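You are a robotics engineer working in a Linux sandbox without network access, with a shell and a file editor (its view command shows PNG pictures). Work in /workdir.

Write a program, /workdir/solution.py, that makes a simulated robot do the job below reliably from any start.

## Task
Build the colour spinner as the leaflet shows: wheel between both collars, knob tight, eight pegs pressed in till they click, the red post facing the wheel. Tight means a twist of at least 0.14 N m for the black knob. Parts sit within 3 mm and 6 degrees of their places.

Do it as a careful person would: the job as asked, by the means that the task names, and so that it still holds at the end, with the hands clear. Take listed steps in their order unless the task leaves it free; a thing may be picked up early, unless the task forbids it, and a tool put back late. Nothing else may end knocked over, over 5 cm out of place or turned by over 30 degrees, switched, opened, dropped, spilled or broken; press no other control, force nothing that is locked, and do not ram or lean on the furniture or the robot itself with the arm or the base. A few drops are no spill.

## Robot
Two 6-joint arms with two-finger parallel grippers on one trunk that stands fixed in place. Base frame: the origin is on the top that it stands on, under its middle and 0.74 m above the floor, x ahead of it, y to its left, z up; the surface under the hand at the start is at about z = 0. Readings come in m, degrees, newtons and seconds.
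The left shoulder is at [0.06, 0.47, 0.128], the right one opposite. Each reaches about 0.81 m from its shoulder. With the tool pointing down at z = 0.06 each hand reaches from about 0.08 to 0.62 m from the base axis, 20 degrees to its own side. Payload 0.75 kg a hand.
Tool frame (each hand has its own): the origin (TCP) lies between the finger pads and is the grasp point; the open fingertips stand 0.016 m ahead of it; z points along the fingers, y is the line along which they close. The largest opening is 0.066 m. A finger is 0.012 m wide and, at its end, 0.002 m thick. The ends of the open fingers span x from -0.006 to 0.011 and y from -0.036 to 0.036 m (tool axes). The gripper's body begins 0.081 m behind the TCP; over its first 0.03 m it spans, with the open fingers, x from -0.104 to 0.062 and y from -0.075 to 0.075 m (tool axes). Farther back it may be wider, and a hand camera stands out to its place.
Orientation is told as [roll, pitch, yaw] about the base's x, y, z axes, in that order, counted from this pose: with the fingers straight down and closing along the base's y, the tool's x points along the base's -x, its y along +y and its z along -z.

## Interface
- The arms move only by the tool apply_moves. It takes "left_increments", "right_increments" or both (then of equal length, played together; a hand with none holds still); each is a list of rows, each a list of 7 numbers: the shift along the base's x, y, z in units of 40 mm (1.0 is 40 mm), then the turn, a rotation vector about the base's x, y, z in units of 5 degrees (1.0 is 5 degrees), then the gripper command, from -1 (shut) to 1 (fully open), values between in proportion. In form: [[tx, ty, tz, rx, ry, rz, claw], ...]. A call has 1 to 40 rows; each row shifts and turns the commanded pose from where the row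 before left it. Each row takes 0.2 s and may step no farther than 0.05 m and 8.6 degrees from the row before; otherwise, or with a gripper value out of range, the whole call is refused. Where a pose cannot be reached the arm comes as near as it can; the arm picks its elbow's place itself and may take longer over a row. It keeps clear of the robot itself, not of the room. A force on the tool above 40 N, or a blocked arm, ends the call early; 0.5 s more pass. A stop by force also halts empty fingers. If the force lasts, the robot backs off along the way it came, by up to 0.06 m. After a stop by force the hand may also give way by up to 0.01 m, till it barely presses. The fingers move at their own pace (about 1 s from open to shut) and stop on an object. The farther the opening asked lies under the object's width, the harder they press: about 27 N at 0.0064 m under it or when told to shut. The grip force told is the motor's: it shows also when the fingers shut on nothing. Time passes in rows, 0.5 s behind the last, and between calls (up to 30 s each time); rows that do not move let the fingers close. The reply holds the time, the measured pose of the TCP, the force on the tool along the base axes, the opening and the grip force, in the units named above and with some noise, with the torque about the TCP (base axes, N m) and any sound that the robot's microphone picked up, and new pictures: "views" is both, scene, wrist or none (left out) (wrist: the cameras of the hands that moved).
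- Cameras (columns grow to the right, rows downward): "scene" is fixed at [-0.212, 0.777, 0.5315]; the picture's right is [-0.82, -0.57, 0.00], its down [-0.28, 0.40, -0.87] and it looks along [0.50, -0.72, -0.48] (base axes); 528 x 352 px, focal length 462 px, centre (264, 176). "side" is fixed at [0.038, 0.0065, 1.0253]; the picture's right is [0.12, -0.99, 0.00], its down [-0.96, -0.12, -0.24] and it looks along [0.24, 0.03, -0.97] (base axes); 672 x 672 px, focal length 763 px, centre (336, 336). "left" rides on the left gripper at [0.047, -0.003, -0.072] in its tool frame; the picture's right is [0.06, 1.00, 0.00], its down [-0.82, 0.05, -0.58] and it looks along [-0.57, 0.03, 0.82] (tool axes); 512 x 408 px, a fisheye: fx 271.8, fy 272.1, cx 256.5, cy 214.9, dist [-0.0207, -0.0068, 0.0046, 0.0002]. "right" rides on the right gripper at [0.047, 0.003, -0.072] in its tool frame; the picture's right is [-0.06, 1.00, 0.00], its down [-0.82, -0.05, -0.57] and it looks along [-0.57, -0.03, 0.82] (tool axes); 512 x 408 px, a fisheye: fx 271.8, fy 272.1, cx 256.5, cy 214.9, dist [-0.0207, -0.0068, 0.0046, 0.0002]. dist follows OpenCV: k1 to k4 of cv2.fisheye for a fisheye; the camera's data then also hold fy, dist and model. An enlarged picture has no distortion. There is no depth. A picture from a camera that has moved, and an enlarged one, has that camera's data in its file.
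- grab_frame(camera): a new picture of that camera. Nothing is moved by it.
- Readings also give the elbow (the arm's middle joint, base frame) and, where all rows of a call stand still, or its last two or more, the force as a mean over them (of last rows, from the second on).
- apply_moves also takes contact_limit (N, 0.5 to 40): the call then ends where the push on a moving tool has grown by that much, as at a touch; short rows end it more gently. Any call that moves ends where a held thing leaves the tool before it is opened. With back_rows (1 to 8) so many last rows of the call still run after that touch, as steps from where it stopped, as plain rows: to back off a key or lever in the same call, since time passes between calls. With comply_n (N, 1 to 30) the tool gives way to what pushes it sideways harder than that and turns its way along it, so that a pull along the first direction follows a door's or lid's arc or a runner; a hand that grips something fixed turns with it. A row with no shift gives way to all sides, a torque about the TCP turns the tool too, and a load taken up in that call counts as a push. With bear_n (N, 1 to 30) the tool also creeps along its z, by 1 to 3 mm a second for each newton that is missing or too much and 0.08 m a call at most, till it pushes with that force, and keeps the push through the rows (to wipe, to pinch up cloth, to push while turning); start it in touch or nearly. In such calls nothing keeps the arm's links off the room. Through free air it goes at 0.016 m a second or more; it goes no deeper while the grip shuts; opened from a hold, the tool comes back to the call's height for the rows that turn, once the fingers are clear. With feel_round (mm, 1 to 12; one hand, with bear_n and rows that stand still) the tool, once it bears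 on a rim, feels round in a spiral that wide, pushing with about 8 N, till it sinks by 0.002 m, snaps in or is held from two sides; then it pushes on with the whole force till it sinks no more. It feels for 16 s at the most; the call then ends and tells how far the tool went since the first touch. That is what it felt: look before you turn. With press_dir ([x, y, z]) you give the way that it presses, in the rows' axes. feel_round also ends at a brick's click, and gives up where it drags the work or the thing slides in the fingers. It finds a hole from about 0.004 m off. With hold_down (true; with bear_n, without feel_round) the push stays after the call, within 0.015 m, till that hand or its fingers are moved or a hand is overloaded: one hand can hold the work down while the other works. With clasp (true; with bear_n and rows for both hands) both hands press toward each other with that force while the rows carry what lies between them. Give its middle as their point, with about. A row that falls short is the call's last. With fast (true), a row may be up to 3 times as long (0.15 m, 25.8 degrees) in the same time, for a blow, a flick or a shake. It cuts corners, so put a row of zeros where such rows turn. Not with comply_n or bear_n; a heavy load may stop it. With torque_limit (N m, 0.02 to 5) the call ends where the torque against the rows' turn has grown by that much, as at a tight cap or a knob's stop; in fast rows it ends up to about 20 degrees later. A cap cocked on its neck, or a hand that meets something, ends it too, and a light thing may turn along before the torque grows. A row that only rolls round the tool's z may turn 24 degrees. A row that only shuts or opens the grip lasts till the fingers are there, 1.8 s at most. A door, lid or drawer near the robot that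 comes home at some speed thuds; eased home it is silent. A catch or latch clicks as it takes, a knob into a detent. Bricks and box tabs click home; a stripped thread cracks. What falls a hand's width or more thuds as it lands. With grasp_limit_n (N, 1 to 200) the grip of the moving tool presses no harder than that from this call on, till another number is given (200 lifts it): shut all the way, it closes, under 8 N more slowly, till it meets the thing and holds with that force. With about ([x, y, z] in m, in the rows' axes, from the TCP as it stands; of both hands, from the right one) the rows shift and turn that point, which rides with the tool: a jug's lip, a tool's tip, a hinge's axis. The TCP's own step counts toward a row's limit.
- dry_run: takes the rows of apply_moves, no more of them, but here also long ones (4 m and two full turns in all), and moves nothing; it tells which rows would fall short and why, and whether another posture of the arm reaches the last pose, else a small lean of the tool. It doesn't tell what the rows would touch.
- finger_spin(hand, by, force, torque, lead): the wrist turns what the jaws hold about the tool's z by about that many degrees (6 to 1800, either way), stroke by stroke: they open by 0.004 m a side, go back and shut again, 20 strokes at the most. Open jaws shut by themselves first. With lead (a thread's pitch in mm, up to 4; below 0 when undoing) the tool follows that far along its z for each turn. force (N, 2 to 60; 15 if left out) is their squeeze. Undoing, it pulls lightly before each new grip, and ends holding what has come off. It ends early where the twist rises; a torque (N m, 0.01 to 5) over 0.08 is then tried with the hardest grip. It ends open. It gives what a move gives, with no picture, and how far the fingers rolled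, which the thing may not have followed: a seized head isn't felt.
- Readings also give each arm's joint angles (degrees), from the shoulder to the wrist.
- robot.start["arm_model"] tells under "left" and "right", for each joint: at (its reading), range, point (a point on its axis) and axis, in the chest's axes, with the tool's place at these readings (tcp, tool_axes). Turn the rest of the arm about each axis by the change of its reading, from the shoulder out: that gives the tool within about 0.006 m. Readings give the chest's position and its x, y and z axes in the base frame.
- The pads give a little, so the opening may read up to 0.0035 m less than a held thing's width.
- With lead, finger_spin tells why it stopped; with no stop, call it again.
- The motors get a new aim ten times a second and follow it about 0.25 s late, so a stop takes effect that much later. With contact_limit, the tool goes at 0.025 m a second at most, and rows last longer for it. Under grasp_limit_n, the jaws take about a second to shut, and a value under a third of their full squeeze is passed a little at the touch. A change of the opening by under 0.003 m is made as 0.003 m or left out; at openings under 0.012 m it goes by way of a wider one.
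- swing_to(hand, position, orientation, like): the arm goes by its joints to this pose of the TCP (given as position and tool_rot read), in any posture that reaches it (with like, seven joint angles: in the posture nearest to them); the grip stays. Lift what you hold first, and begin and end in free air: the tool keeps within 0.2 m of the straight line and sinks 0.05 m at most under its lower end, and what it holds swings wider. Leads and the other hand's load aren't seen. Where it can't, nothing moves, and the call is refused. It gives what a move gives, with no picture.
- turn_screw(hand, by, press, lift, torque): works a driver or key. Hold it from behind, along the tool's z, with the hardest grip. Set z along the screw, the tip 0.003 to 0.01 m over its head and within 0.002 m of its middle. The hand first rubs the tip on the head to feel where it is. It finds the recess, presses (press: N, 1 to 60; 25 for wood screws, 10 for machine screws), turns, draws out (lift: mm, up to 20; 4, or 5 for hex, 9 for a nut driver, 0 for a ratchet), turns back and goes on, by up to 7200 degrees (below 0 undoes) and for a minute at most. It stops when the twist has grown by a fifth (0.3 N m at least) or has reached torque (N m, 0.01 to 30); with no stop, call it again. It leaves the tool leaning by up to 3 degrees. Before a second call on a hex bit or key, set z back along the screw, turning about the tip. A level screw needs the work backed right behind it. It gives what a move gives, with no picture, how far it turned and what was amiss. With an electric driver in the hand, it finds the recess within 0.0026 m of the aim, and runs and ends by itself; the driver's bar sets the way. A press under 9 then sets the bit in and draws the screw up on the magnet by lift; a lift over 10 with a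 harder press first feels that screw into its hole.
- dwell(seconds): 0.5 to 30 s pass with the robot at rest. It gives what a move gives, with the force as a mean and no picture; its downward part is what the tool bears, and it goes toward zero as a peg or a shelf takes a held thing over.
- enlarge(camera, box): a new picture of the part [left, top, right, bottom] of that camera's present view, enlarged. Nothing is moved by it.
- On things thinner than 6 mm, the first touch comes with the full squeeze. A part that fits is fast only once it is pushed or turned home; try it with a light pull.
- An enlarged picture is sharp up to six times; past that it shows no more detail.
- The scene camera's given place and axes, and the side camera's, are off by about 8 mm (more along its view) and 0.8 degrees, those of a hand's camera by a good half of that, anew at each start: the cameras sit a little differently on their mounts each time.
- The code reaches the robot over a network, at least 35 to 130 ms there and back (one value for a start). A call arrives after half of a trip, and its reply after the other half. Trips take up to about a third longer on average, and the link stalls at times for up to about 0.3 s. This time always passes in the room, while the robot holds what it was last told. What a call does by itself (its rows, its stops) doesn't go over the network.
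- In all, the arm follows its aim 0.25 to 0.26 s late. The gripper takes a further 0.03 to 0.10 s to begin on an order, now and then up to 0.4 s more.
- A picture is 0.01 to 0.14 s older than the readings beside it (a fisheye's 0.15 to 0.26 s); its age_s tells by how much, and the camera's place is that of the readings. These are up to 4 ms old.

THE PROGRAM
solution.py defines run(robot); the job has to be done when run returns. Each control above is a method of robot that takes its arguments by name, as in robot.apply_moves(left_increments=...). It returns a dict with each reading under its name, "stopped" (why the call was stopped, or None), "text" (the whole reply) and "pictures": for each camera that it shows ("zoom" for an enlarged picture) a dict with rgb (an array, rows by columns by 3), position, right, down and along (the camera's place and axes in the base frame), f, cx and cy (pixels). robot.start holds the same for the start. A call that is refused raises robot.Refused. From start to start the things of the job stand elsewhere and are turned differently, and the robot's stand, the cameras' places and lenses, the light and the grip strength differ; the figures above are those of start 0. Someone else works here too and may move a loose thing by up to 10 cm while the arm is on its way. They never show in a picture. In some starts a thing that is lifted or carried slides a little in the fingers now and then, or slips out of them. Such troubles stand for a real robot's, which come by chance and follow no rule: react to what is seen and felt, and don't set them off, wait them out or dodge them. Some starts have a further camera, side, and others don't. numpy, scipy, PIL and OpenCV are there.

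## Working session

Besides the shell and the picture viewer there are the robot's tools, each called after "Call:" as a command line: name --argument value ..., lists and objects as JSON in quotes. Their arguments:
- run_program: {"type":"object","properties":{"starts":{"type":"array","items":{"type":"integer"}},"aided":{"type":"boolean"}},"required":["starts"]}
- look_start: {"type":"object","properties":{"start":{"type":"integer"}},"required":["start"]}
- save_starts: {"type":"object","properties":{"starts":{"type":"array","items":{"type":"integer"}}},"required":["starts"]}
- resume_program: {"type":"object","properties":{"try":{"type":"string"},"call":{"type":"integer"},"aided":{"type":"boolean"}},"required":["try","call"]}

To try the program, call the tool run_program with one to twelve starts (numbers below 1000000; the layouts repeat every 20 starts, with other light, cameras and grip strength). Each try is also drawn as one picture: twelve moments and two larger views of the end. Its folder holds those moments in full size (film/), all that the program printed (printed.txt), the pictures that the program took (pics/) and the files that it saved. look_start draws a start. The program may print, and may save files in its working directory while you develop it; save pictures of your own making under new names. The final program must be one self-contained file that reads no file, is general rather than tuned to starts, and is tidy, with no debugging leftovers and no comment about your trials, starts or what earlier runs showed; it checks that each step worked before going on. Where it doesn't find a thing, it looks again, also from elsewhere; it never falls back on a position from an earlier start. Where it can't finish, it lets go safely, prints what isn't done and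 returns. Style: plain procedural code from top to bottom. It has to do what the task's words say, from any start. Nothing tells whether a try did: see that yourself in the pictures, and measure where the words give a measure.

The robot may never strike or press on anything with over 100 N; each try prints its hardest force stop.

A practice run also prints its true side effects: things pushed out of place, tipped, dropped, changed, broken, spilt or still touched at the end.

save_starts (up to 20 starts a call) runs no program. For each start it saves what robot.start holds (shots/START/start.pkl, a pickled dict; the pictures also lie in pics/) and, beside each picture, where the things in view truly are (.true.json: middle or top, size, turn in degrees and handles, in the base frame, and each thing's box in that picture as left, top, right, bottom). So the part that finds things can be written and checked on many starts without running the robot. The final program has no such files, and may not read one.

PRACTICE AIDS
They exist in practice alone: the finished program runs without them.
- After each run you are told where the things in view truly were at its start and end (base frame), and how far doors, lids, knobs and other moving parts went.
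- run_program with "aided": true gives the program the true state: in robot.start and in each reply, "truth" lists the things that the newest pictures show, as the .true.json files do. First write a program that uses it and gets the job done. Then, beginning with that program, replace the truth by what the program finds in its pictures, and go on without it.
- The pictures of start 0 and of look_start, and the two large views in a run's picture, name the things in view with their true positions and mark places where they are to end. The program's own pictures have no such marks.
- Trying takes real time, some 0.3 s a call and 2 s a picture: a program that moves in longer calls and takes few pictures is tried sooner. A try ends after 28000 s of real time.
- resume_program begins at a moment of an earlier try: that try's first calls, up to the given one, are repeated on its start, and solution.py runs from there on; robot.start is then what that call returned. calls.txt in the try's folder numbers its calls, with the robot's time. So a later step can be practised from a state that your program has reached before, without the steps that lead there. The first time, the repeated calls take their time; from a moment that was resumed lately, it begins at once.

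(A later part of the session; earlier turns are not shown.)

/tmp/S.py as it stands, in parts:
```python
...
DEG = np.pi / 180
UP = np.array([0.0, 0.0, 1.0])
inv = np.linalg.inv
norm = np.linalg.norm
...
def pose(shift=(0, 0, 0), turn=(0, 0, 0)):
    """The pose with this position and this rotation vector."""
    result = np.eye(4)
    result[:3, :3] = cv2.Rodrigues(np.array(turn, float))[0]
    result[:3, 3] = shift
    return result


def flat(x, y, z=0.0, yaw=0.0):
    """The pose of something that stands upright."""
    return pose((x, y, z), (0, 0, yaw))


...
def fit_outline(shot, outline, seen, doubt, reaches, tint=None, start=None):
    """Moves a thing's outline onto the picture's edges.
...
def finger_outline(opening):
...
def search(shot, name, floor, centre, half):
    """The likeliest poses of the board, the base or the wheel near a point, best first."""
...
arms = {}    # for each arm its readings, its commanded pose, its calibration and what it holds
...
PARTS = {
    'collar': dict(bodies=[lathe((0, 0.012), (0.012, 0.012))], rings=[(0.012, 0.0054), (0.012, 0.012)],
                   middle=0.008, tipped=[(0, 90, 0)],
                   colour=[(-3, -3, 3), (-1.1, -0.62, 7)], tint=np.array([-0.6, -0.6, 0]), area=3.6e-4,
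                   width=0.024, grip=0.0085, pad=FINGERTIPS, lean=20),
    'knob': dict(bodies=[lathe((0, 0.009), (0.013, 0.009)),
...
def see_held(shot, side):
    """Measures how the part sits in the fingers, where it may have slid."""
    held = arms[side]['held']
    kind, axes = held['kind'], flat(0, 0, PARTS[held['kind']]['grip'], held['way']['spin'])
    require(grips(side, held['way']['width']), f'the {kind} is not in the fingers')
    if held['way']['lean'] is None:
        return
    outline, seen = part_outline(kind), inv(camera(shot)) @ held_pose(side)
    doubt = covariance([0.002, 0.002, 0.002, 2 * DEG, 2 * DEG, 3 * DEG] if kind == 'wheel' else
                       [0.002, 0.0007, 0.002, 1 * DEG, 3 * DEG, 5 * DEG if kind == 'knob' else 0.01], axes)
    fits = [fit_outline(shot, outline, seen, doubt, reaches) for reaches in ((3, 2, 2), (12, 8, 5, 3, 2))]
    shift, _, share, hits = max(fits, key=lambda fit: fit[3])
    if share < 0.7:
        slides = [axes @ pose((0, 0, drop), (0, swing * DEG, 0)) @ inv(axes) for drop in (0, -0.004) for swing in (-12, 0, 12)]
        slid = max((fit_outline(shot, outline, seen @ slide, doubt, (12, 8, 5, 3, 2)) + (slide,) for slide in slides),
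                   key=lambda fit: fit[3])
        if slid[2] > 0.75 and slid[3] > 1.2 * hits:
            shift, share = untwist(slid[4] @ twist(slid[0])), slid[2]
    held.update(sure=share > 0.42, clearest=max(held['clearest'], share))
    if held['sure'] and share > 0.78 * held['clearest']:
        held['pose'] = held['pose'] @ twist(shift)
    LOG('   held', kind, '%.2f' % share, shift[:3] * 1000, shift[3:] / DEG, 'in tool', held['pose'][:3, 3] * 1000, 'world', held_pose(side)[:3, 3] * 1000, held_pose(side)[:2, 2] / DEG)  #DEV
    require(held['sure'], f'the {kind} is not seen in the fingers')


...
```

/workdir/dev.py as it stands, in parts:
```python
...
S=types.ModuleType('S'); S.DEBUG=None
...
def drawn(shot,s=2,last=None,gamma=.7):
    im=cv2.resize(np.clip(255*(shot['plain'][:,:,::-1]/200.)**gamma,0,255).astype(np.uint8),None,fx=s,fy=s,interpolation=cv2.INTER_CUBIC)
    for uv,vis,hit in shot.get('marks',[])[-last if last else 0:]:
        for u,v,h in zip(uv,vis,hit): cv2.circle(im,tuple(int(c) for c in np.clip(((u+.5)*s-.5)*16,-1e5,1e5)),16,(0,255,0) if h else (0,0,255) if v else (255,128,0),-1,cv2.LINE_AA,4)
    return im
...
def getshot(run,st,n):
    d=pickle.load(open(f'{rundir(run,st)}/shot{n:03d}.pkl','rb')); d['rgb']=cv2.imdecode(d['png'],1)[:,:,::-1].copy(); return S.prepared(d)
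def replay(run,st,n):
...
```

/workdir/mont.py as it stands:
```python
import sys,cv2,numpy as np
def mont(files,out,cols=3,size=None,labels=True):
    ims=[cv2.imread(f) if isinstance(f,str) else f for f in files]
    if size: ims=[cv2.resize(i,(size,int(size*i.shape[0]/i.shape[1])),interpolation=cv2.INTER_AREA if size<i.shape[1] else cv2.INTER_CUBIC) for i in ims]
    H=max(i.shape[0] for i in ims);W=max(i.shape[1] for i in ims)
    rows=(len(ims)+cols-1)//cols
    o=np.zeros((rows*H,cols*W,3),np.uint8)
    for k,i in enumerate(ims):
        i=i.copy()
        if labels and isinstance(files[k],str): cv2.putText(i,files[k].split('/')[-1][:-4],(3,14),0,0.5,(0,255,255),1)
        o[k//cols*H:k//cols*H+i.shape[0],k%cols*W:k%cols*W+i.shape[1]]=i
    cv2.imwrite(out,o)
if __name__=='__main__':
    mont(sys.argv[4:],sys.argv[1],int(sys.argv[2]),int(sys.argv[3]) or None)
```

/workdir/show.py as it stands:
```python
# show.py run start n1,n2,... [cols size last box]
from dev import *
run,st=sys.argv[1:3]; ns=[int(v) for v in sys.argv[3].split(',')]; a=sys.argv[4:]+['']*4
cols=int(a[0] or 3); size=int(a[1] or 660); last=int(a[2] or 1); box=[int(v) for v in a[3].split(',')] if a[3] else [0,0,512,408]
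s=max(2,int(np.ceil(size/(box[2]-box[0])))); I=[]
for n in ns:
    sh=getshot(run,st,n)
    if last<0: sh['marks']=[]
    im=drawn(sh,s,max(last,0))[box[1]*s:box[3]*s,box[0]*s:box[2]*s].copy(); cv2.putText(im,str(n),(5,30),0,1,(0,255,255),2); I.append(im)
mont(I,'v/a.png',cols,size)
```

View /workdir/v/b.png

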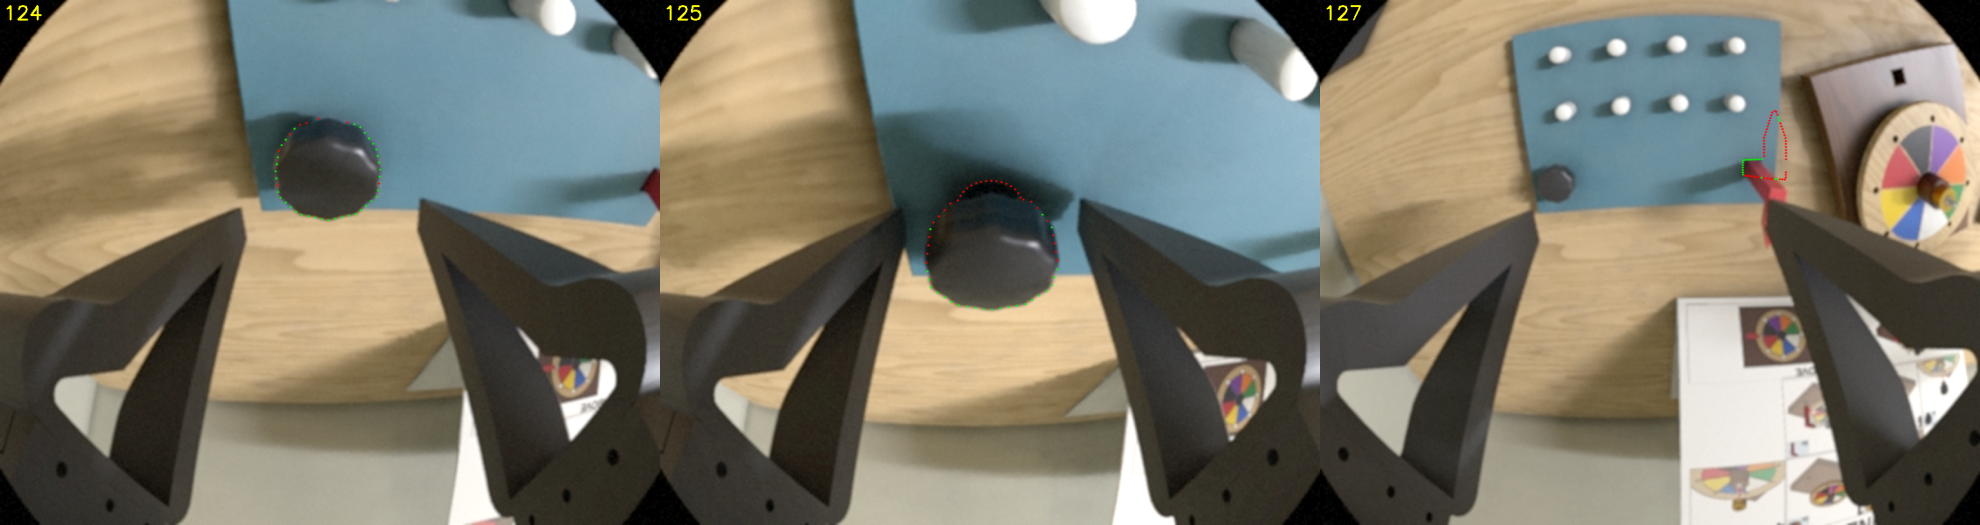

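```bash
cd /workdir && grep -a -A16 "^SHOT 57 " runs/029_start157/log.txt | cut -c1-230; for s in 150 157; do grep -a -B7 "peg is not seen" runs/029_start$s/log.txt | grep -av "^  move" | cut -c1-150; done; grep -av "^  move" runs/029_start147/log.txt | head -30 | cut -c1-150
```

```text
SHOT 57 left
   held knob 0.97 [ 0.   0.  -0.2] [ 0.3 -0.2 -0.8] in tool [-0.5  0.  22.1] world [284.5 121.1  98.7] [ 0.1 -0.3]
see wheel 0.99 160 [-0.  -0.2 -0.2] [-0.  0. -0.] at [284.9 121.   36.2] -62.7 err [ 1.2 -0.2 -0.1 -1.8  0.9  2.2]
   hover miss [-0.2 -0.3  0.5]
  move l 291.0 [284.1 120.2 113. ] miss [-0.3 -1.7  5.7] [-0.1 -0.5 -0.5 -0.1  0.4  0.1] dq [ 0.   0.5  1.9  0.  -2.9 -0.2] F [-1.   0.8 12.8] M [16.  2.  0.] lead [-0.2  1.   1.1 -0.  -0.7 -0.3] w 0.0304 24.5 
  move l 292.2 [284.5 119.3 112.8] miss [-0.4 -1.8  6.6] [-0.1 -0.7 -0.3 -0.1  0.2  0.1] dq [-0.   1.6 -0.9  0.4  1.3 -0.2] F [-1.4  0.7 15.3] M [-4. -2. -3.] lead [-0.2  1.6  1.1  0.2 -0.1 -0.3] w 0.0303 25.0 
  move l 298.1 [281.1 117.1 112.7] miss [-3.8 -3.9  6.5] [-0.5 -0.6 -0.4 -0.5  0.3 -0.4] dq [  0.3  -0.    1.4  -0.2  -1.9 134.9] F [-1.5 -0.7 15.4] M [12.  2.  9.] lead [ 0.7  1.5  1.2  0.2 -0.6  0.8] w 0.0303 25.2 
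  move l 299.1 [281.3 117.1 112.8] miss [-3.6 -3.9  6.6] [-0.5 -0.7 -0.2 -0.5  0.1 -0.1] dq [ 0.5  0.6  0.4  0.5 -0.3  0.3] F [-2.  -0.9 13. ] M [15. 12.  7.] lead [ 0.7  1.3  0.9  0.6 -0.3  0.4] w 0.0303 25.2 
  move l 301.3 [282.2 116.7 113.1] miss [ 0.9 -0.5  0.3] [-0.1  0.1 -0.1  0.3 -0.1 -0.1] dq [0. 0. 0. 0. 0. 0.] F [ 0.6 -0.5  0.5] M [ 2.  4. -2.] lead [ 0.8  1.2  1.   0.3 -0.2  0.5] w 0.0442 0.1 
  move l 312.2 [283.8 121.7 106.1] miss [-1.   0.7 -0.1] [ 0.  -0.3  0.4 -0.2 -0.3  0.1] dq [   0.9    1.    -0.2   -0.7    0.7 -279.2] F [ 1.1 -2.  -0.7] M [-1.  0. -4.] lead [ 0.2 -0.4  0.2  0.1  0.  -0.3] w 0.0442 0.1 
  move l 314.2 [285.6 122.8 106.3] miss [1.8 1.1 0.2] [ 0.1  0.  -0.1  0.3  0.1 -0.5] dq [0. 0. 0. 0. 0. 0.] F [ 2.1 -2.6  0.6] M [1. 1. 3.] lead [ 0.  -0.4  0.2 -0.2 -0.1  0.1] w 0.0053 24.8 
  move l 316.4 [285.6 122.4 106.4] miss [ 0.  -0.4  0.1] [ 0.  -0.   0.  -0.1 -0.2 -0. ] dq [0. 0. 0. 0. 0. 0.] F [ 2.5 -2.3 -0.3] M [ 1. -2. -4.] lead [ 0.  -0.4  0.2 -0.1  0.1  0.1] w 0.0492 0.1 
  move l 318.5 [284.7 121.7 156.2] miss [-1.  -0.7 -0.2] [-0.1 -0.1  0.1 -0.2 -0.2  0.1] dq [-0.  -2.4 -6.4  0.   8.9 -0.1] F [ 0.9  0.3 -1.8] M [-4. -3. -1.] lead [ 0.3 -0.6 -0.5  0.1  0.3 -0.3] w 0.0492 0.1 
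TROUBLE the knob is not tight
  move l 319.9 [285.5 121.7 156.9] miss [0.8 0.  0.7] [ 0.  -0.  -0.1  0.2 -0.  -0. ] dq [0. 0. 0. 0. 0. 0.] F [-0.3  0.3 -0.7] M [-4.  0. -6.] lead [ 0.3 -0.5 -0.4 -0.1  0.3 -0.3] w 0.066 0.1 
  move r 321.3 [ 360.  -321.6  197.9] miss [-0.8 -0.2 -0. ] [ 0.  -0.   0.  -0.   0.2  0. ] dq [0. 0. 0. 0. 0. 0.] F [-1.6  0.3 -0.3] M [ 3. -5. -5.] lead [-0.2  0.2  0.  -0.  -0.3  0.1] w 0.0565 0.0 
   FALLEN black knob [0.25, 0.109, 0.06] -22.0 180
  PRESS 18 [-2.1 -0.3 -4.9] [ 1.1 -0.3 17.4] False
SHOT 63 right
   held peg 0.24 [ 0.3 -0.4  0.8] [ 0.3  0.1 -0. ] in tool [ 6.7  0.  20.2] world [222.6 -16.2  65. ] [ 0.4 -0.3]
TROUBLE the peg is not seen in the fingers
SHOT 95 right
   held peg 0.46 [-0.4 -0.4 -0.2] [-0.6  0.4 -0. ] in tool [ 4.2  0.  20.8] world [281.8  52.3  64.5] [-0.3 -0. ]
see wheel 0.98 54 [-0.1  0.1  0.1] [ 0.1  0.  -0.1] at [285.1 121.1  36.2] -47.8 err [-0.2 -0.3  0.1  0.8 -0.6  2.3]
   hover miss [ 0.4 -1.4 -0.4]
SHOT 96 right
   held peg 0.36 [-0.   0.2 -0.2] [ 0.2 -0.1 -0. ] in tool [ 4.2  0.  20.8] world [278.9  51.3  64.3] [-0.3  0.3]
TROUBLE the peg is not seen in the fingers
--
SHOT 141 right
   held peg 0.50 [-0.3 -0.8 -1.1] [ 0.9 -0.5  0. ] in tool [ 4.4 -0.1 20.3] world [264.3  55.7  63.8] [-0.2  0.4]
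see wheel 0.97 63 [0.1 0.  0.1] [-0.  -0.1  0.2] at [285.3 121.3  36. ] 71.4 err [-0.2 -0.3  0.   0.8 -0.6  2.3]
   hover miss [-0.5 -0.7 -0.8]
SHOT 142 right
   held peg 0.30 [-0.1 -0.1  0.2] [-0.3  0.1  0. ] in tool [ 4.4 -0.1 20.3] world [263.2  56.9  64.8] [-0.4  0.1]
TROUBLE the peg is not seen in the fingers
CHECK 0 call 0
SHOT 1 right
fingers right [-4.1  2.5  1. ] 0.9791666666666666
see board 0.84 222 [-0.8 -0.5 -6.9] [ 3.6 -4.1 -0.5] at [ 294.1 -134.4   -0.5] -91.1 err [-2.7 -0.5 -0.1  5.3  0.1 -0.9]
SHOT 2 right
see board 0.89 172 [-9.3 -2.   3.3] [1.1 1.  0.6] at [ 288.1 -129.9   -0.6] -86.2 err [-3.4 -0.4  0.1  6.6  0.2 -6.1]
SHOT 3 right
see board 0.93 174 [0.  1.8 1.5] [ 0.4  0.4 -0.1] at [ 286.7 -131.9   -0.6] -86.1 err [-3.1 -0.5  0.4  6.3  0.4 -5.9]
SHOT 4 left
fingers left [-1.3 -3.1 -3. ] 0.6770833333333334
SHOT 5 left
fingers left [-0.9 -2.9 -3.6] 0.7708333333333334
SHOT 6 left
fingers left [-0.9 -2.9 -3.4] 0.8229166666666666
SHOT 7 left
fingers left [-1.  -3.  -3.7] 0.7083333333333334
SHOT 8 left
fingers left [-1.1 -3.  -3.1] 0.6770833333333334
TROUBLE the wheel is not to be found
SHOT 9 right
see board 0.88 237 [ 0.9 -1.5  0.2] [ 0.1  0.  -2.2] at [ 286.4 -131.1    0.1] -86.2 err [-3.1 -0.5  0.4  6.3  0.4 -5.9]
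SHOT 10 right
see board 0.93 189 [ 0.2 -0.5 -0.1] [-0.   0.1  0.2] at [ 286.2 -131.4    0.1] -85.9 err [-3.1 -0.4  0.3  6.3  0.5 -6. ]
SHOT 11 right
see board 0.90 169 [ 0.8  0.4 -0.1] [ 0.1 -0.  -0. ] at [ 286.8 -131.6   -0. ] -85.9 err [-3.1 -0.3  0.2  6.3  0.6 -6. ]
SHOT 12 left
fingers left [-0.8 -2.9 -3. ] 0.6770833333333334
SHOT 13 left
fingers left [-0.8 -3.1 -3.3] 0.7083333333333334
SHOT 14 left
```

```bash
cd /workdir && grep -a "^fingers" runs/029_start147/log.txt | cut -c1-80 | tail -12; python3 show.py 29 157 57,95,96 3 660 -1; cp v/a.png v/b.png; python3 show.py 29 150 63 1 660 -1; cp v/a.png v/c.png; python3 - <<'E'
from dev import *
ims=[]
for n in (4,6):
    sh=getshot(29,147,n); side,P,a,t=sh['state']; S.arms.update(a); arm=a[side]
    seen = inv(sh['told']) @ arm['reading']; outline = finger_outline(arm['opening']); sh['marks']=[]
    fits = [fit_outline(sh, lambda eye: outline, seen, np.diag([0.005] * 3 + [0.004] * 3)**2,(20, 14, 9, 5, 3, 2), -UP, (x, y, 0, 0, 0, 0)) for x in (-0.008, -0.003, 0.003, 0.008) for y in (-0.006, 0, 0.006)]
    k=np.argmax([f[3] for f in fits]); sh['marks']=[sh['marks'][k]]; ims.append(cv2.resize(drawn(sh,2),(660,525)))
c=cv2.imread('v/c.png'); b=cv2.imread('v/b.png'); c=cv2.resize(c,(660,525))
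cv2.imwrite('v/a.png',np.vstack([cv2.resize(b,(1980,525)),np.hstack([c]+ims)]))
E
```

```text
fingers left [-0.9 -2.9 -3.6] 0.7708333333333334
fingers left [-0.9 -2.9 -3.4] 0.8229166666666666
fingers left [-1.  -3.  -3.7] 0.7083333333333334
fingers left [-1.1 -3.  -3.1] 0.6770833333333334
fingers left [-0.8 -2.9 -3. ] 0.6770833333333334
fingers left [-0.8 -3.1 -3.3] 0.7083333333333334
fingers left [-1.  -3.3 -3.2] 0.8645833333333334
fingers left [-0.7 -3.1 -3.4] 0.6875
fingers left [-0.9 -2.9 -3. ] 0.6979166666666666
fingers left [-0.9 -2.9 -2.9] 0.6770833333333334
fingers left [-0.8 -2.9 -3.1] 0.7604166666666666
fingers left [-1.1 -3.3 -3.4] 0.90625
```

View /workdir/v/a.png

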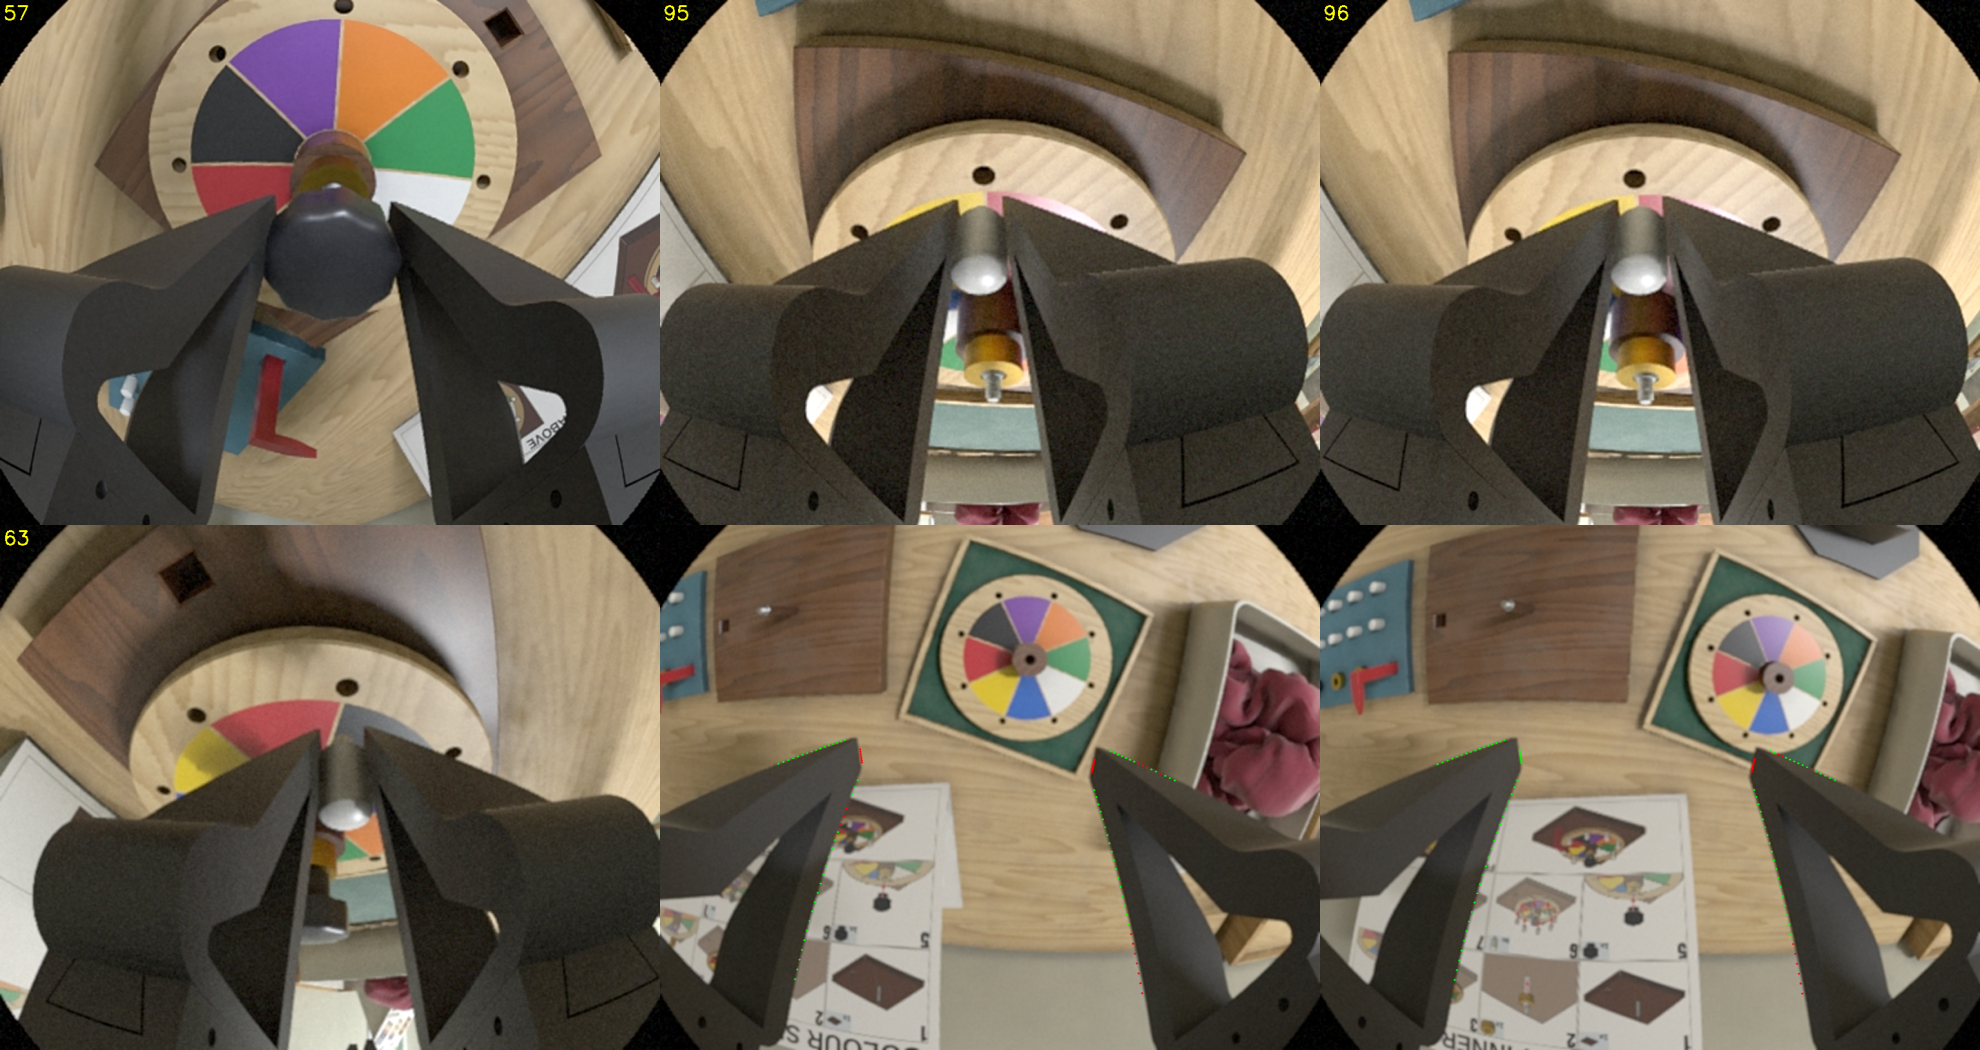

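```bash
cd /workdir && cat > t58.py <<'E'
import glob,re,numpy as np
for d in sorted(glob.glob('runs/02[3-9]_start*/log.txt')):
    L=open(d,errors='ignore').read().split('\n'); held=None; out=[]
    for i,l in enumerate(L):
        if l.startswith('   held'): held=l.split()[1]
        if l.startswith('   hover miss') and held=='knob' and L[i+1].startswith('  move') and not L[i+2].startswith('SHOT') and 'dq' in L[i+3] and abs(float(re.search(r'dq \[(.*?)\]',L[i+3]).group(1).split()[-1]))>20:
            g=lambda l:[re.search(k+r' \[(.*?)\]',l).group(1) for k in ('miss','F')]
            out.append((l[14:],g(L[i+1]),g(L[i+2])[0],g(L[i+3])[0]))
    for o in out: print(d[5:18],*o)
E
python3 t58.py | cut -c1-170 | head -70; cat > t59.py <<'E'
import glob,re,numpy as np
sh=[]
for d in sorted(glob.glob('runs/0*_start*/log.txt')):
    F={}
    for l in open(d,errors='ignore'):
        m=re.match(r'fingers (\w+) \[(.*?)\] (\S+)',l)
        if m: F.setdefault(m[1],[]).append((np.array(m[2].split(),float),float(m[3])))
    for s,f in F.items():
        sh.append(f[0][1])
        if len(f)>1: print(d,s,[(round(b,2),round(np.linalg.norm(a-f[-1][0]),1)) for a,b in f][:6])
print(len(sh),np.sort(sh)[:14].round(2))
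E
python3 t59.py | cut -c1-200 | head -20
```

```text
023_start1/lo [0.1 0.5 0.4] ['-0.6 -1.2  6.4', '-0.3  3.6 12.8'] -0.1 -2.2  6.  -0.1 -0.3  2.3
023_start10/l [-0.4  0.3  0.9] ['-0.1  0.9  1.9', '0.6 2.6 6.8'] -0.4  0.7  0.5  0.3 -0.7 -0.4
023_start11/l [ 0.2 -0.5 -0.2] ['-0.4  0.3  2.3', '-0.4  0.8  7.9'] -0.2  0.1  2.2 -0.1 -0.4  1.9
023_start14/l [ 0.1  0.3 -0.5] [' 0.1 -0.2  1.3', '1.2 5.9 2.4'] 0.6 0.3 0.2  1.2 -0.5 -0.4
023_start17/l [ 0.7 -0.5  0.1] ['-0.2  0.3  2.5', ' 0.4  1.5 10.9'] -0.3  0.4  3.6  0.8 -0.7  2.8
023_start2/lo [-0.4  0.3  0.1] ['-0.3  0.   2.5', '-1.   2.3  9.3'] -0.7  0.4  2.5  1.1 -0.8  1.8
023_start3/lo [-0.4 -0.3  0.8] ['-0.1  0.2  2.4', ' 0.   1.8 11. '] -0.2  0.4  2.9  0.9 -0.9  2.3
023_start4/lo [ 0.4 -0.2  0. ] [' 0.6 -1.6  6.2', '-1.   0.2 11.5']  0.9 -2.2  5.9  0.5 -0.4  2.3
023_start5/lo [-0.   0.  -1.2] ['-0.2  0.   2.1', '-0.1  2.7  9. ']  0.5 -0.9  1.  -0.4 -0.1  0.4
023_start8/lo [ 0.6 -0.2  0.1] [' 0.9 -0.9  6.2', '-1.   0.8 11.5']  1.  -1.3  5.8 -1.5 -3.8  5.6
024_start0/lo [ 0.  -0.3 -0.7] ['-0.5  0.1  2.3', '-2.5  1.2 10.2'] -0.8  0.7  2.4  0.9 -0.5  1.3
024_start13/l [-0.5 -0.2  0.6] ['0.  0.5 2.1', '-1.3  0.7  9. '] -0.7  1.6  2.3  1.9 -0.9  1.9
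024_start14/l [-1.2 -0.3 -1.6] ['0.2 0.  2.2', '2.  5.2 1.8'] 1.  2.1 6.9  0.5 -1.7  6. 
024_start15/l [-0.1 -0.8  0.2] ['-0.6 -0.   2.5', '-0.3  3.1  8.9'] -0.4 -0.   2.3  0.3 -1.1  1.3
024_start17/l [ 0.1 -0.2  0.4] ['0.2 0.  2.7', '-1.6  1.9  9.2'] -0.1  0.2  3.2  1.5 -1.6  2.6
024_start19/l [0.7 0.2 0.1] ['-0.7  0.2  2.5', '-0.7  0.3  9.5'] -0.4 -0.2  2.1  0.5 -0.8  1.7
024_start5/lo [-0.6 -0.7  1.4] ['-0.2 -0.1  2. ', '-1.4  0.5  7.4'] -0.1 -0.   1.2  0.3 -0.5  0.5
024_start6/lo [ 0.8 -0.1 -0.2] ['-0.5 -1.6  5.9', '-1.1  1.6 13.2'] -0.8 -0.9  7.2  1.3 -0.9  3.2
024_start7/lo [-0.2  0.1 -0.1] ['-0.2  0.4  1.8', '-3.2 -0.2 10.1'] 0.  0.1 0.3  0.3 -0.3 -0.2
024_start9/lo [-1.  -0.2 -0.7] ['0.5 0.1 2.1', '-1.7  2.8  5.9']  1.1 -0.7  0.7 -0.2 -0.6 -0.1
026_start0/lo [-0.4 -0.1  0.1] ['-0.   0.2  2. ', '-1.7  2.2 10.8']  0.6 -0.5  2.6 -0.2 -0.1  2.1
026_start101/ [-0.5  0.5  0.9] ['0.2 0.1 2.3', '0.6 0.6 8. '] -0.5  1.2  2.4  1.9 -1.6  2.3
026_start102/ [ 0.1 -0.2 -0.6] ['-0.3  0.3  2.3', '-0.7  1.5  7.8'] -0.3  0.6  1.6  0.9 -0.4  1.2
026_start103/ [-0.7 -0.4 -0.1] ['0.  0.2 2.6', '-1.3  2.   9.3']  0.8 -0.7  2.   0.7 -1.1  0.5
026_start104/ [ 0.5 -0.3  0.6] ['-0.1  0.1  2.5', '-2.8  3.3 11.4'] -0.   0.2  2.4  0.7 -0.5  1.9
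026_start108/ [-0.6  0.7 -1.7] ['-0.5  0.1  2.1', '0.6 0.5 8.9'] -0.3 -0.3  3.  -0.4 -1.2  2.5
026_start110/ [ 0.5  0.2 -0.6] [' 0.1 -0.1  2.1', '1.2 3.6 2.3'] -0.2 -0.9  3.7 0.5 0.4 3.5
026_start111/ [0.6 0.3 1. ] ['0.1 0.4 2.2', '-0.1  1.2  9.5'] 0.2 0.2 2.3  0.7 -0.   1.8
026_start116/ [-0.1 -0.4  0.1] ['-0.3  0.   2.6', '-1.2  1.1  9.3'] -0.3  0.5  1.3  1.7 -1.8  0.5
026_start13/l [ 0.5 -0.1  1. ] ['0.1 0.5 2.1', '-0.1  1.2  9.8'] 0.5 0.1 2.   0.9 -0.4  1.3
026_start15/l [ 0.2 -0.5 -0.7] [' 0.5 -0.1  2.6', '0.2 1.3 9.7'] 0.1 0.7 3.3  1.2 -1.3  0.5
026_start18/l [ 0.5 -0.2  0.7] ['-0.3  0.3  2.5', '0.2 1.7 9.7'] -0.1  0.   2.3  1.6 -0.7  1.8
027_start121/ [-0.1  0.5  0.1] ['0.3 0.4 2. ', '0.  1.6 8.2'] -0.2  0.8  2.1  1.2 -0.4  1.7
027_start125/ [ 0.1  0.2 -1.4] ['-0.3 -0.   2. ', '0.6 1.3 9.3'] -0.7  0.6 -0.7  1.7 -0.7 -1.2
027_start132/ [ 0.5 -0.1 -0.4] ['-0.7  0.1  2.2', '-1.3  0.9  9.5']  0.1 -0.5  0.3  0.4 -0.9 -0.2
027_start137/ [-0.2 -0.2  0.1] ['-0.2  0.5  2. ', '0.1 2.2 6.4'] -0.4  0.9  1.   0.5 -0.4  0.2
029_start140/ [-0.1  0.3 -0.2] ['0.  0.1 2.3', ' 0.1  3.  11.7']  0.5 -0.7  2.3 -0.2 -0.4  1.6
029_start141/ [ 0.1  0.2 -0.1] ['-0.5  0.1  2.4', ' 0.7  1.5 10.6']  0.1 -1.1  2.3 -0.8 -0.1  1.7
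029_start145/ [ 0.5 -0.5  0.8] ['-0.   0.2  1.9', '-0.2  0.4  5.4'] -0.1 -0.2 -0.4  0.1 -0.7 -0.9
029_start147/ [-0.6  0.6 -0.7] ['-0.1 -0.4  1.7', '-1.6  0.8  8.8'] -1.2  1.7  0.8  2.2 -1.4  0.3
029_start150/ [-0.1  0.1 -1.3] ['-0.2 -0.3  2.2', '1.7 6.5 2.2'] -0.7 -1.7  1.  -0.5  1.4  0.6
029_start157/ [-0.2 -0.3  0.5] ['-0.3 -1.7  5.7', '-1.   0.8 12.8'] -0.4 -1.8  6.6 -3.8 -3.9  6.5
runs/023_start10/log.txt left [(0.86, np.float64(0.6)), (0.93, np.float64(0.0))]
runs/023_start3/log.txt left [(0.86, np.float64(0.4)), (0.95, np.float64(0.0))]
runs/025_start10/log.txt left [(0.88, np.float64(0.5)), (0.8, np.float64(0.3)), (0.95, np.float64(0.0))]
runs/025_start3/log.txt left [(0.86, np.float64(0.6)), (0.81, np.float64(0.7)), (0.95, np.float64(0.0))]
runs/026_start102/log.txt left [(0.88, np.float64(0.5)), (0.9, np.float64(0.0))]
runs/026_start108/log.txt left [(0.76, np.float64(0.4)), (0.71, np.float64(0.7)), (0.83, np.float64(0.4)), (0.91, np.float64(0.0))]
runs/026_start110/log.txt left [(0.86, np.float64(0.4)), (0.74, np.float64(0.4)), (0.97, np.float64(0.0))]
runs/026_start116/log.txt right [(0.75, np.float64(0.8)), (0.98, np.float64(0.0))]
runs/029_start147/log.txt left [(0.68, np.float64(0.5)), (0.77, np.float64(0.5)), (0.82, np.float64(0.4)), (0.71, np.float64(0.4)), (0.68, np.float64(0.4)), (0.68, np.float64(0.6))]
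runs/029_start150/log.txt left [(0.88, np.float64(0.3)), (0.84, np.float64(0.1)), (0.97, np.float64(0.0))]
142 [0.68 0.75 0.76 0.86 0.86 0.86 0.86 0.88 0.88 0.88 0.9  0.91 0.91 0.91]
```

```bash
cd /workdir && cat > t60.py <<'E'
from dev import *
S.DEBUG=None
for run,st,n in [(29,147,4),(29,147,5),(26,108,4),(26,116,1),(26,110,5),(26,13,4)]:
    sh=getshot(run,st,n); side,P,a,t=sh['state']; arm=a[side]; seen = inv(sh['told']) @ arm['reading']
    print(run,st,n,side,arm['opening'])
    for rot,do in ((0.004,0),(0.008,0),(0.016,0),(0.004,0.0004),(0.004,-0.0004)):
        outline = finger_outline(arm['opening']+do)
        fits = [fit_outline(sh, lambda eye: outline, seen, np.diag([0.005] * 3 + [rot] * 3)**2,(20, 14, 9, 5, 3, 2), -UP, (x, y, 0, 0, 0, 0)) for x in (-0.008, -0.003, 0.003, 0.008) for y in (-0.006, 0, 0.006)]
        f=max(fits,key=lambda f:f[3]); print('   ',rot,do,f[0][:3]*1000,f[0][3:]/DEG,'%.2f'%f[2])
E
python3 t60.py | head -40 | cut -c1-120
cat > t61.py <<'E'
from dev import *
import re
S.DEBUG=None; S.LOG=lambda *a:0
rng=np.random.default_rng(0); A=[]; B=[]
for d in sorted(glob.glob('runs/02[69]_start*/log.txt')):
    run=int(d[5:8]); st=int(d.split('start')[1].split('/')[0]); n=0; c=[]
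    for l in open(d,errors='ignore'):
        if l.startswith('SHOT'): n=int(l.split()[1])
        if l.startswith('   held peg'): c.append((n,float(l.split()[2])))
    print(st,np.percentile([x[1] for x in c],[0,5,25,50]).round(2),end=' | ')
    w=[]
    for k in rng.choice(len(c),6):
        sh=replay(run,st,c[k][0]); side=sh['side']; h=S.arms[side]['held']
        if h['way']['lean'] is None: continue
        axes=flat(0,0,PARTS['peg']['grip'],h['way']['spin']); h['clearest']=0
        h['pose']=h['pose']@axes@[pose((0,0,0),(0,35*DEG,0)),pose((0,0,0),(0,-35*DEG,0)),pose((0,0,0.009))][rng.integers(3)]@inv(axes)
        out=[]; S.LOG=lambda *a:out.append(a)
        try: S.see_held(sh,side)
        except S.Trouble: pass
        S.LOG=lambda *a:0; w.append(out[0][2])
    print(*w)
E
python3 t61.py | head -30 | cut -c1-140
```

```text
29 147 4 left 0.0661
    0.004 0 [-1.28 -3.07 -2.99] [ 0.31 -0.02 -0.23] 0.68
    0.008 0 [-1.25 -3.19 -2.9 ] [ 0.85 -0.25 -0.26] 0.94
    0.016 0 [-1.27 -3.13 -2.9 ] [ 1.06 -0.45 -0.12] 0.93
    0.004 0.0004 [-1.55 -3.1  -2.39] [ 0.31 -0.02 -0.24] 0.69
    0.004 -0.0004 [-0.99 -3.05 -3.65] [ 0.3  -0.02 -0.23] 0.72
29 147 5 left 0.0661
    0.004 0 [-0.87 -2.86 -3.62] [ 0.28  0.   -0.16] 0.77
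    0.008 0 [-0.96 -3.   -3.2 ] [ 0.75 -0.24 -0.18] 0.94
    0.016 0 [-1.02 -2.96 -3.06] [ 1.05 -0.57 -0.05] 0.92
    0.004 0.0004 [-1.16 -2.86 -2.93] [ 0.27  0.01 -0.15] 0.76
    0.004 -0.0004 [-0.59 -2.87 -4.26] [ 0.28  0.01 -0.17] 0.78
26 108 4 left 0.066
    0.004 0 [-5.38 -8.16  9.97] [0.14 0.02 0.09] 0.76
    0.008 0 [-5.46 -8.04  9.96] [0.45 0.06 0.43] 0.90
    0.016 0 [-5.53 -7.88  9.93] [0.86 0.13 0.88] 0.89
    0.004 0.0004 [-5.7  -8.19 10.55] [0.13 0.01 0.1 ] 0.79
    0.004 -0.0004 [-5.08 -8.13  9.38] [0.14 0.02 0.07] 0.77
26 116 1 right 0.0659
    0.004 0 [ 1.49  2.22 -7.93] [ 0.24  0.03 -0.26] 0.75
    0.008 0 [ 1.43  1.92 -8.59] [ 0.17  0.11 -0.84] 1.00
    0.016 0 [ 1.44  1.87 -8.61] [ 0.09  0.15 -0.95] 1.00
    0.004 0.0004 [ 1.23  2.22 -7.36] [ 0.22  0.04 -0.26] 0.75
    0.004 -0.0004 [ 1.75  2.22 -8.5 ] [ 0.26  0.02 -0.27] 0.75
26 110 5 left 0.0661
    0.004 0 [-1.6  -2.89 -2.1 ] [-0.02 -0.04  0.08] 0.74
    0.008 0 [-1.63 -2.82 -2.19] [ 0.02 -0.09  0.23] 0.81
    0.016 0 [-1.66 -2.79 -2.19] [ 0.1  -0.15  0.32] 0.81
    0.004 0.0004 [-1.87 -2.9  -1.46] [-0.02 -0.04  0.07] 0.73
    0.004 -0.0004 [-1.34 -2.89 -2.71] [-0.02 -0.04  0.08] 0.74
26 13 4 left 0.066
    0.004 0 [ 12.62   4.95 -11.44] [ 0.19 -0.03 -0.08] 0.96
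    0.008 0 [ 12.61   4.96 -11.45] [ 0.28 -0.07 -0.04] 0.95
    0.016 0 [ 12.61   4.97 -11.44] [ 0.34 -0.1  -0.01] 0.96
    0.004 0.0004 [ 12.43   5.01 -10.91] [ 0.17 -0.02 -0.07] 0.94
    0.004 -0.0004 [7.98 1.2  2.59] [ 0.08  0.02 -0.11] 0.55
0 [0.75 0.78 0.86 0.96] | 0.34 0.60 0.48 0.82 0.58 0.93
101 [0.67 0.77 0.81 0.88] | 0.26 0.85 0.32 0.26 0.77 0.23
102 [0.72 0.82 0.9  0.93] | 0.86 0.40 0.32 0.85 0.47 0.45
103 [0.6  0.74 0.87 0.93] | 0.50 0.58 0.50 0.23 0.45 0.24
104 [0.74 0.78 0.86 0.93] | 0.08 1.00 0.40 0.19 1.00 0.64
108 [0.71 0.78 0.89 0.93] | 0.38 1.00 1.00 0.54 0.42 0.27
110 [0.76 0.82 0.9  0.95] | 0.25 0.10 0.12 0.23 0.36 0.56
111 [0.78 0.82 0.92 0.96] | 0.29 0.92 0.28 0.33 0.93 0.55
116 [0.77 0.79 0.93 0.96] | 0.29 0.64 0.85 0.78 0.23 0.35
13 [0.74 0.79 0.88 0.95] | 0.76 0.46 0.88 0.47 0.45 0.23
15 [0.75 0.76 0.83 0.94] | 0.23 0.25 0.96 0.51 0.83 0.31
18 [0.83 0.85 0.91 0.97] | 0.30 0.52 0.45 0.45 0.90 0.97
140 [0.8  0.83 0.92 0.96] | 0.53 0.48 0.17 0.57 0.39 1.00
141 [0.69 0.71 0.86 0.95] | 0.50 0.65 0.30 0.91 0.78 0.25
142 [0.73 0.78 0.89 0.93] | 0.07 0.12 0.35 0.33 0.33 0.82
145 [0.64 0.68 0.84 0.89] | 0.81 0.52 0.33 0.53 0.93 0.90
147 [0.68 0.79 0.89 0.93] | 0.64 0.39 0.42 0.48 0.78 0.73
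150 [0.24 0.74 0.83 0.91] | 0.39 0.42 0.23 0.62 0.60 0.04
152 [0.76 0.83 0.88 0.93] | 0.14 0.39 0.95 0.89 0.42 0.35
157 [0.3  0.45 0.82 0.93] | 0.26 0.41 0.68 1.00 0.23 0.70
```

```bash
cd /workdir && cat > t60.py <<'E'
from dev import *
S.DEBUG=None; R={'left':[],'right':[]}
for d in sorted(glob.glob('runs/02[35679]_start*/log.txt')):
    run=int(d[5:8]); st=int(d.split('start')[1].split('/')[0]); done=set()
    for n in range(1,8):
        try: sh=getshot(run,st,n)
        except Exception: continue
        side,P,a,t=sh['state']; arm=a[side]; seen = inv(sh['told']) @ arm['reading']
        if side in done or arm['mount'] is not None: continue
        done.add(side); outline = finger_outline(arm['opening']); r=[]
        for rot in (0.004,0.008,0.016):
            fits = [fit_outline(sh, lambda eye: outline, seen, np.diag([0.005] * 3 + [rot] * 3)**2,(20, 14, 9, 5, 3, 2), -UP, (x, y, 0, 0, 0, 0)) for x in (-0.008, -0.003, 0.003, 0.008) for y in (-0.006, 0, 0.006)]
            f=max(fits,key=lambda f:f[3]); r.append(np.r_[f[0][:3]*1000,f[0][3:]/DEG,f[2]])
        R[side].append(r)
for s,r in R.items():
    r=np.array(r); print(s,len(r)); print(r.mean(0)); print(r.std(0)); print(np.sort(r[:,:,6],axis=0)[:5].T, abs(r[:,1,:3]-r[:,0,:3]).max(0))
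E
python3 t60.py | head -40 | cut -c1-120; grep -av "^  move" runs/029_start147/log.txt | grep -a -B75 -A25 "does not snap" | grep -a "hover miss\|LAND\|PRESS 18\|PRESS 8\|TROUBLE\|SNAP\|held" | cut -c1-140
```

```text
left 48
[[ 0.32 -0.3  -1.02  0.03  0.02  0.03  0.93]
 [ 0.33 -0.29 -1.05  0.1   0.04  0.08  0.94]
 [ 0.33 -0.28 -1.05  0.15  0.05  0.12  0.94]]
[[4.07 3.11 4.71 0.16 0.07 0.15 0.06]
 [4.08 3.11 4.72 0.27 0.19 0.22 0.03]
 [4.08 3.1  4.73 0.34 0.27 0.27 0.03]]
[[0.68 0.76 0.86 0.86 0.86]
 [0.86 0.86 0.88 0.88 0.89]
 [0.84 0.85 0.89 0.89 0.9 ]] [0.08 0.12 0.25]
right 48
[[-0.76 -0.21  0.49 -0.03  0.01 -0.01  0.98]
 [-0.75 -0.22  0.47 -0.07  0.02 -0.04  0.99]
 [-0.75 -0.22  0.46 -0.09  0.02 -0.06  0.99]]
[[4.67 2.94 4.7  0.16 0.09 0.2  0.04]
 [4.68 2.93 4.74 0.23 0.21 0.29 0.01]
 [4.69 2.93 4.74 0.26 0.28 0.32 0.01]]
[[0.75 0.93 0.93 0.94 0.95]
 [0.96 0.97 0.97 0.97 0.97]
 [0.96 0.97 0.97 0.97 0.97]] [0.08 0.3  0.66]
   hover miss [ 1.3 -1.1  2.2]
   held peg 0.93 [ 0.   0.2 -0.2] [ 0.1  0.1 -0. ] in tool [ 3.3 -0.1 21.8] world [245.9  87.4  63.9] [0.7 0.1]
   hover miss [ 0.3  0.7 -1.4]
  LAND 0.6 0 [-0.5  0.9  4.9] [0.6 2.1 1.5]
  PRESS 8 [-0.5  1.5  3.8] [-0.3  1.  12.4] False
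  PRESS 18 [-0.5  1.4  3.6] [-1.  -2.4 19.8] False
   held peg 0.89 [ 0.1  0.2 -0.1] [ 0. -0.  0.] in tool [ 3.1 -0.1 21.9] world [247.6  86.   62.9] [0.6 0.3]
   hover miss [-2.1  0.  -2.4]
   held peg 0.89 [0.1 0.  0.1] [ 0.4 -0.2 -0. ] in tool [ 3.  -0.1 21.8] world [247.9  90.2  68.2] [ 0.3 -1.4]
   hover miss [ 2.2 -0.6  2.9]
   held peg 0.89 [ 0.1  0.  -0. ] [ 0.3 -0.2 -0. ] in tool [ 2.9 -0.2 21.9] world [247.4  88.5  66.4] [ 0.5 -0.7]
   hover miss [0.5 0.  1.2]
  LAND 0.6 0 [ 0.5 -0.7  4.8] [0. 1. 2.]
  PRESS 8 [ 1.4 -0.9  4.1] [-2.3 -4.3 13.2] False
  PRESS 18 [ 1.4 -0.9  3.9] [-0.8 -3.3 21.9] False
   held peg 1.00 [-0.1  0.1 -0.1] [ 0.1 -0.1 -0. ] in tool [ 2.9 -0.1 22. ] world [248.3  86.4  65. ] [ 0.2 -0.5]
   hover miss [ 3.3  3.9 -0.2]
   held peg 0.85 [-0.1 -0.1  0.2] [-0.3  0.3 -0. ] in tool [ 3.  -0.1 21.7] world [253.1  84.1  64.7] [0.2 0.5]
   hover miss [-0.2 -0.1 -0.5]
  LAND 0.6 0 [-0.8  0.5  5.1] [-0.2 -2.1  0.5]
  PRESS 8 [-0.3  0.6  4.1] [-0.5 -1.5 12.4] False
  PRESS 18 [0.6 0.8 3.1] [ 0.3  1.7 21.4] False
   held peg 0.96 [-0.3 -0.4  0.9] [-1.7  1.  -0. ] in tool [ 3.3 -0.  20.7] world [251.1  84.5  65.3] [0.3 2. ]
   hover miss [-1.4  0.1  0.1]
   held peg 1.00 [ 0.1  0.  -0.2] [-0.4  0.2 -0. ] in tool [ 3.2 -0.1 20.9] world [251.8  87.5  66.7] [0.3 0. ]
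   hover miss [ 1.5 -0.9  1.5]
   held peg 0.96 [-0.   0.1 -0.1] [-0.2  0.3 -0. ] in tool [ 3.2 -0.  21. ] world [250.3  85.5  64.1] [0.6 0.4]
   hover miss [ 0.1  0.9 -1. ]
   held peg 1.00 [ 0.2  0.2 -0.3] [ 0.  -0.2 -0. ] in tool [ 3.  -0.1 21.4] world [250.3  86.7  66.3] [ 0.2 -0.4]
   hover miss [1.  0.3 1.2]
  LAND 0.6 0 [-1.3  0.1  4.3] [0.8 1.1 2.2]
  PRESS 8 [-0.6  0.1  3.8] [-0.9 -2.2 14.7] False
  PRESS 18 [-0.3  0.1  3.3] [-1.1 -1.1 21. ] False
   held peg 1.00 [-0.2 -0.3  0.4] [-0.9  0.4  0. ] in tool [ 3.2 -0.1 20.9] world [254.   84.2  64.8] [-0.   0.9]
   hover miss [-0.6 -0.1 -0.2]
  LAND 0.6 0 [-0.7  0.1  4.4] [0.8 0.8 4.8]
  PRESS 8 [-0.2 -0.4  4. ] [-0.9 -3.1 13.3] False
  PRESS 18 [-0.4 -0.6  3.8] [ 0.   0.7 21.1] False
TROUBLE the peg does not snap in
   held peg 1.00 [-0.7 -1.3  1.5] [-1.9  1.1  0. ] in tool [ 4.2 -0.2 19. ] world [254.5  84.3 132.6] [0.9 1.8]
   held peg 1.00 [0.1 0.3 0. ] [ 0.8 -0.5  0. ] in tool [ 3.9 -0.1 19.1] world [252.3  87.5  65.3] [ 0.2 -1. ]
   hover miss [1.9 2.1 0.3]
   held peg 0.96 [ 0.1  0.1 -0. ] [ 0.1 -0.2  0. ] in tool [ 3.8 -0.2 19.1] world [252.5  85.9  65.1] [ 0.  -0.1]
   hover miss [0.4 1.6 0.1]
   held peg 0.93 [-0.1 -0.4  0.2] [-0.6  0.2  0. ] in tool [ 4.1 -0.2 18.8] world [252.6  84.6  65. ] [0.3 0.6]
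   hover miss [-0.9  0.7  0. ]
```

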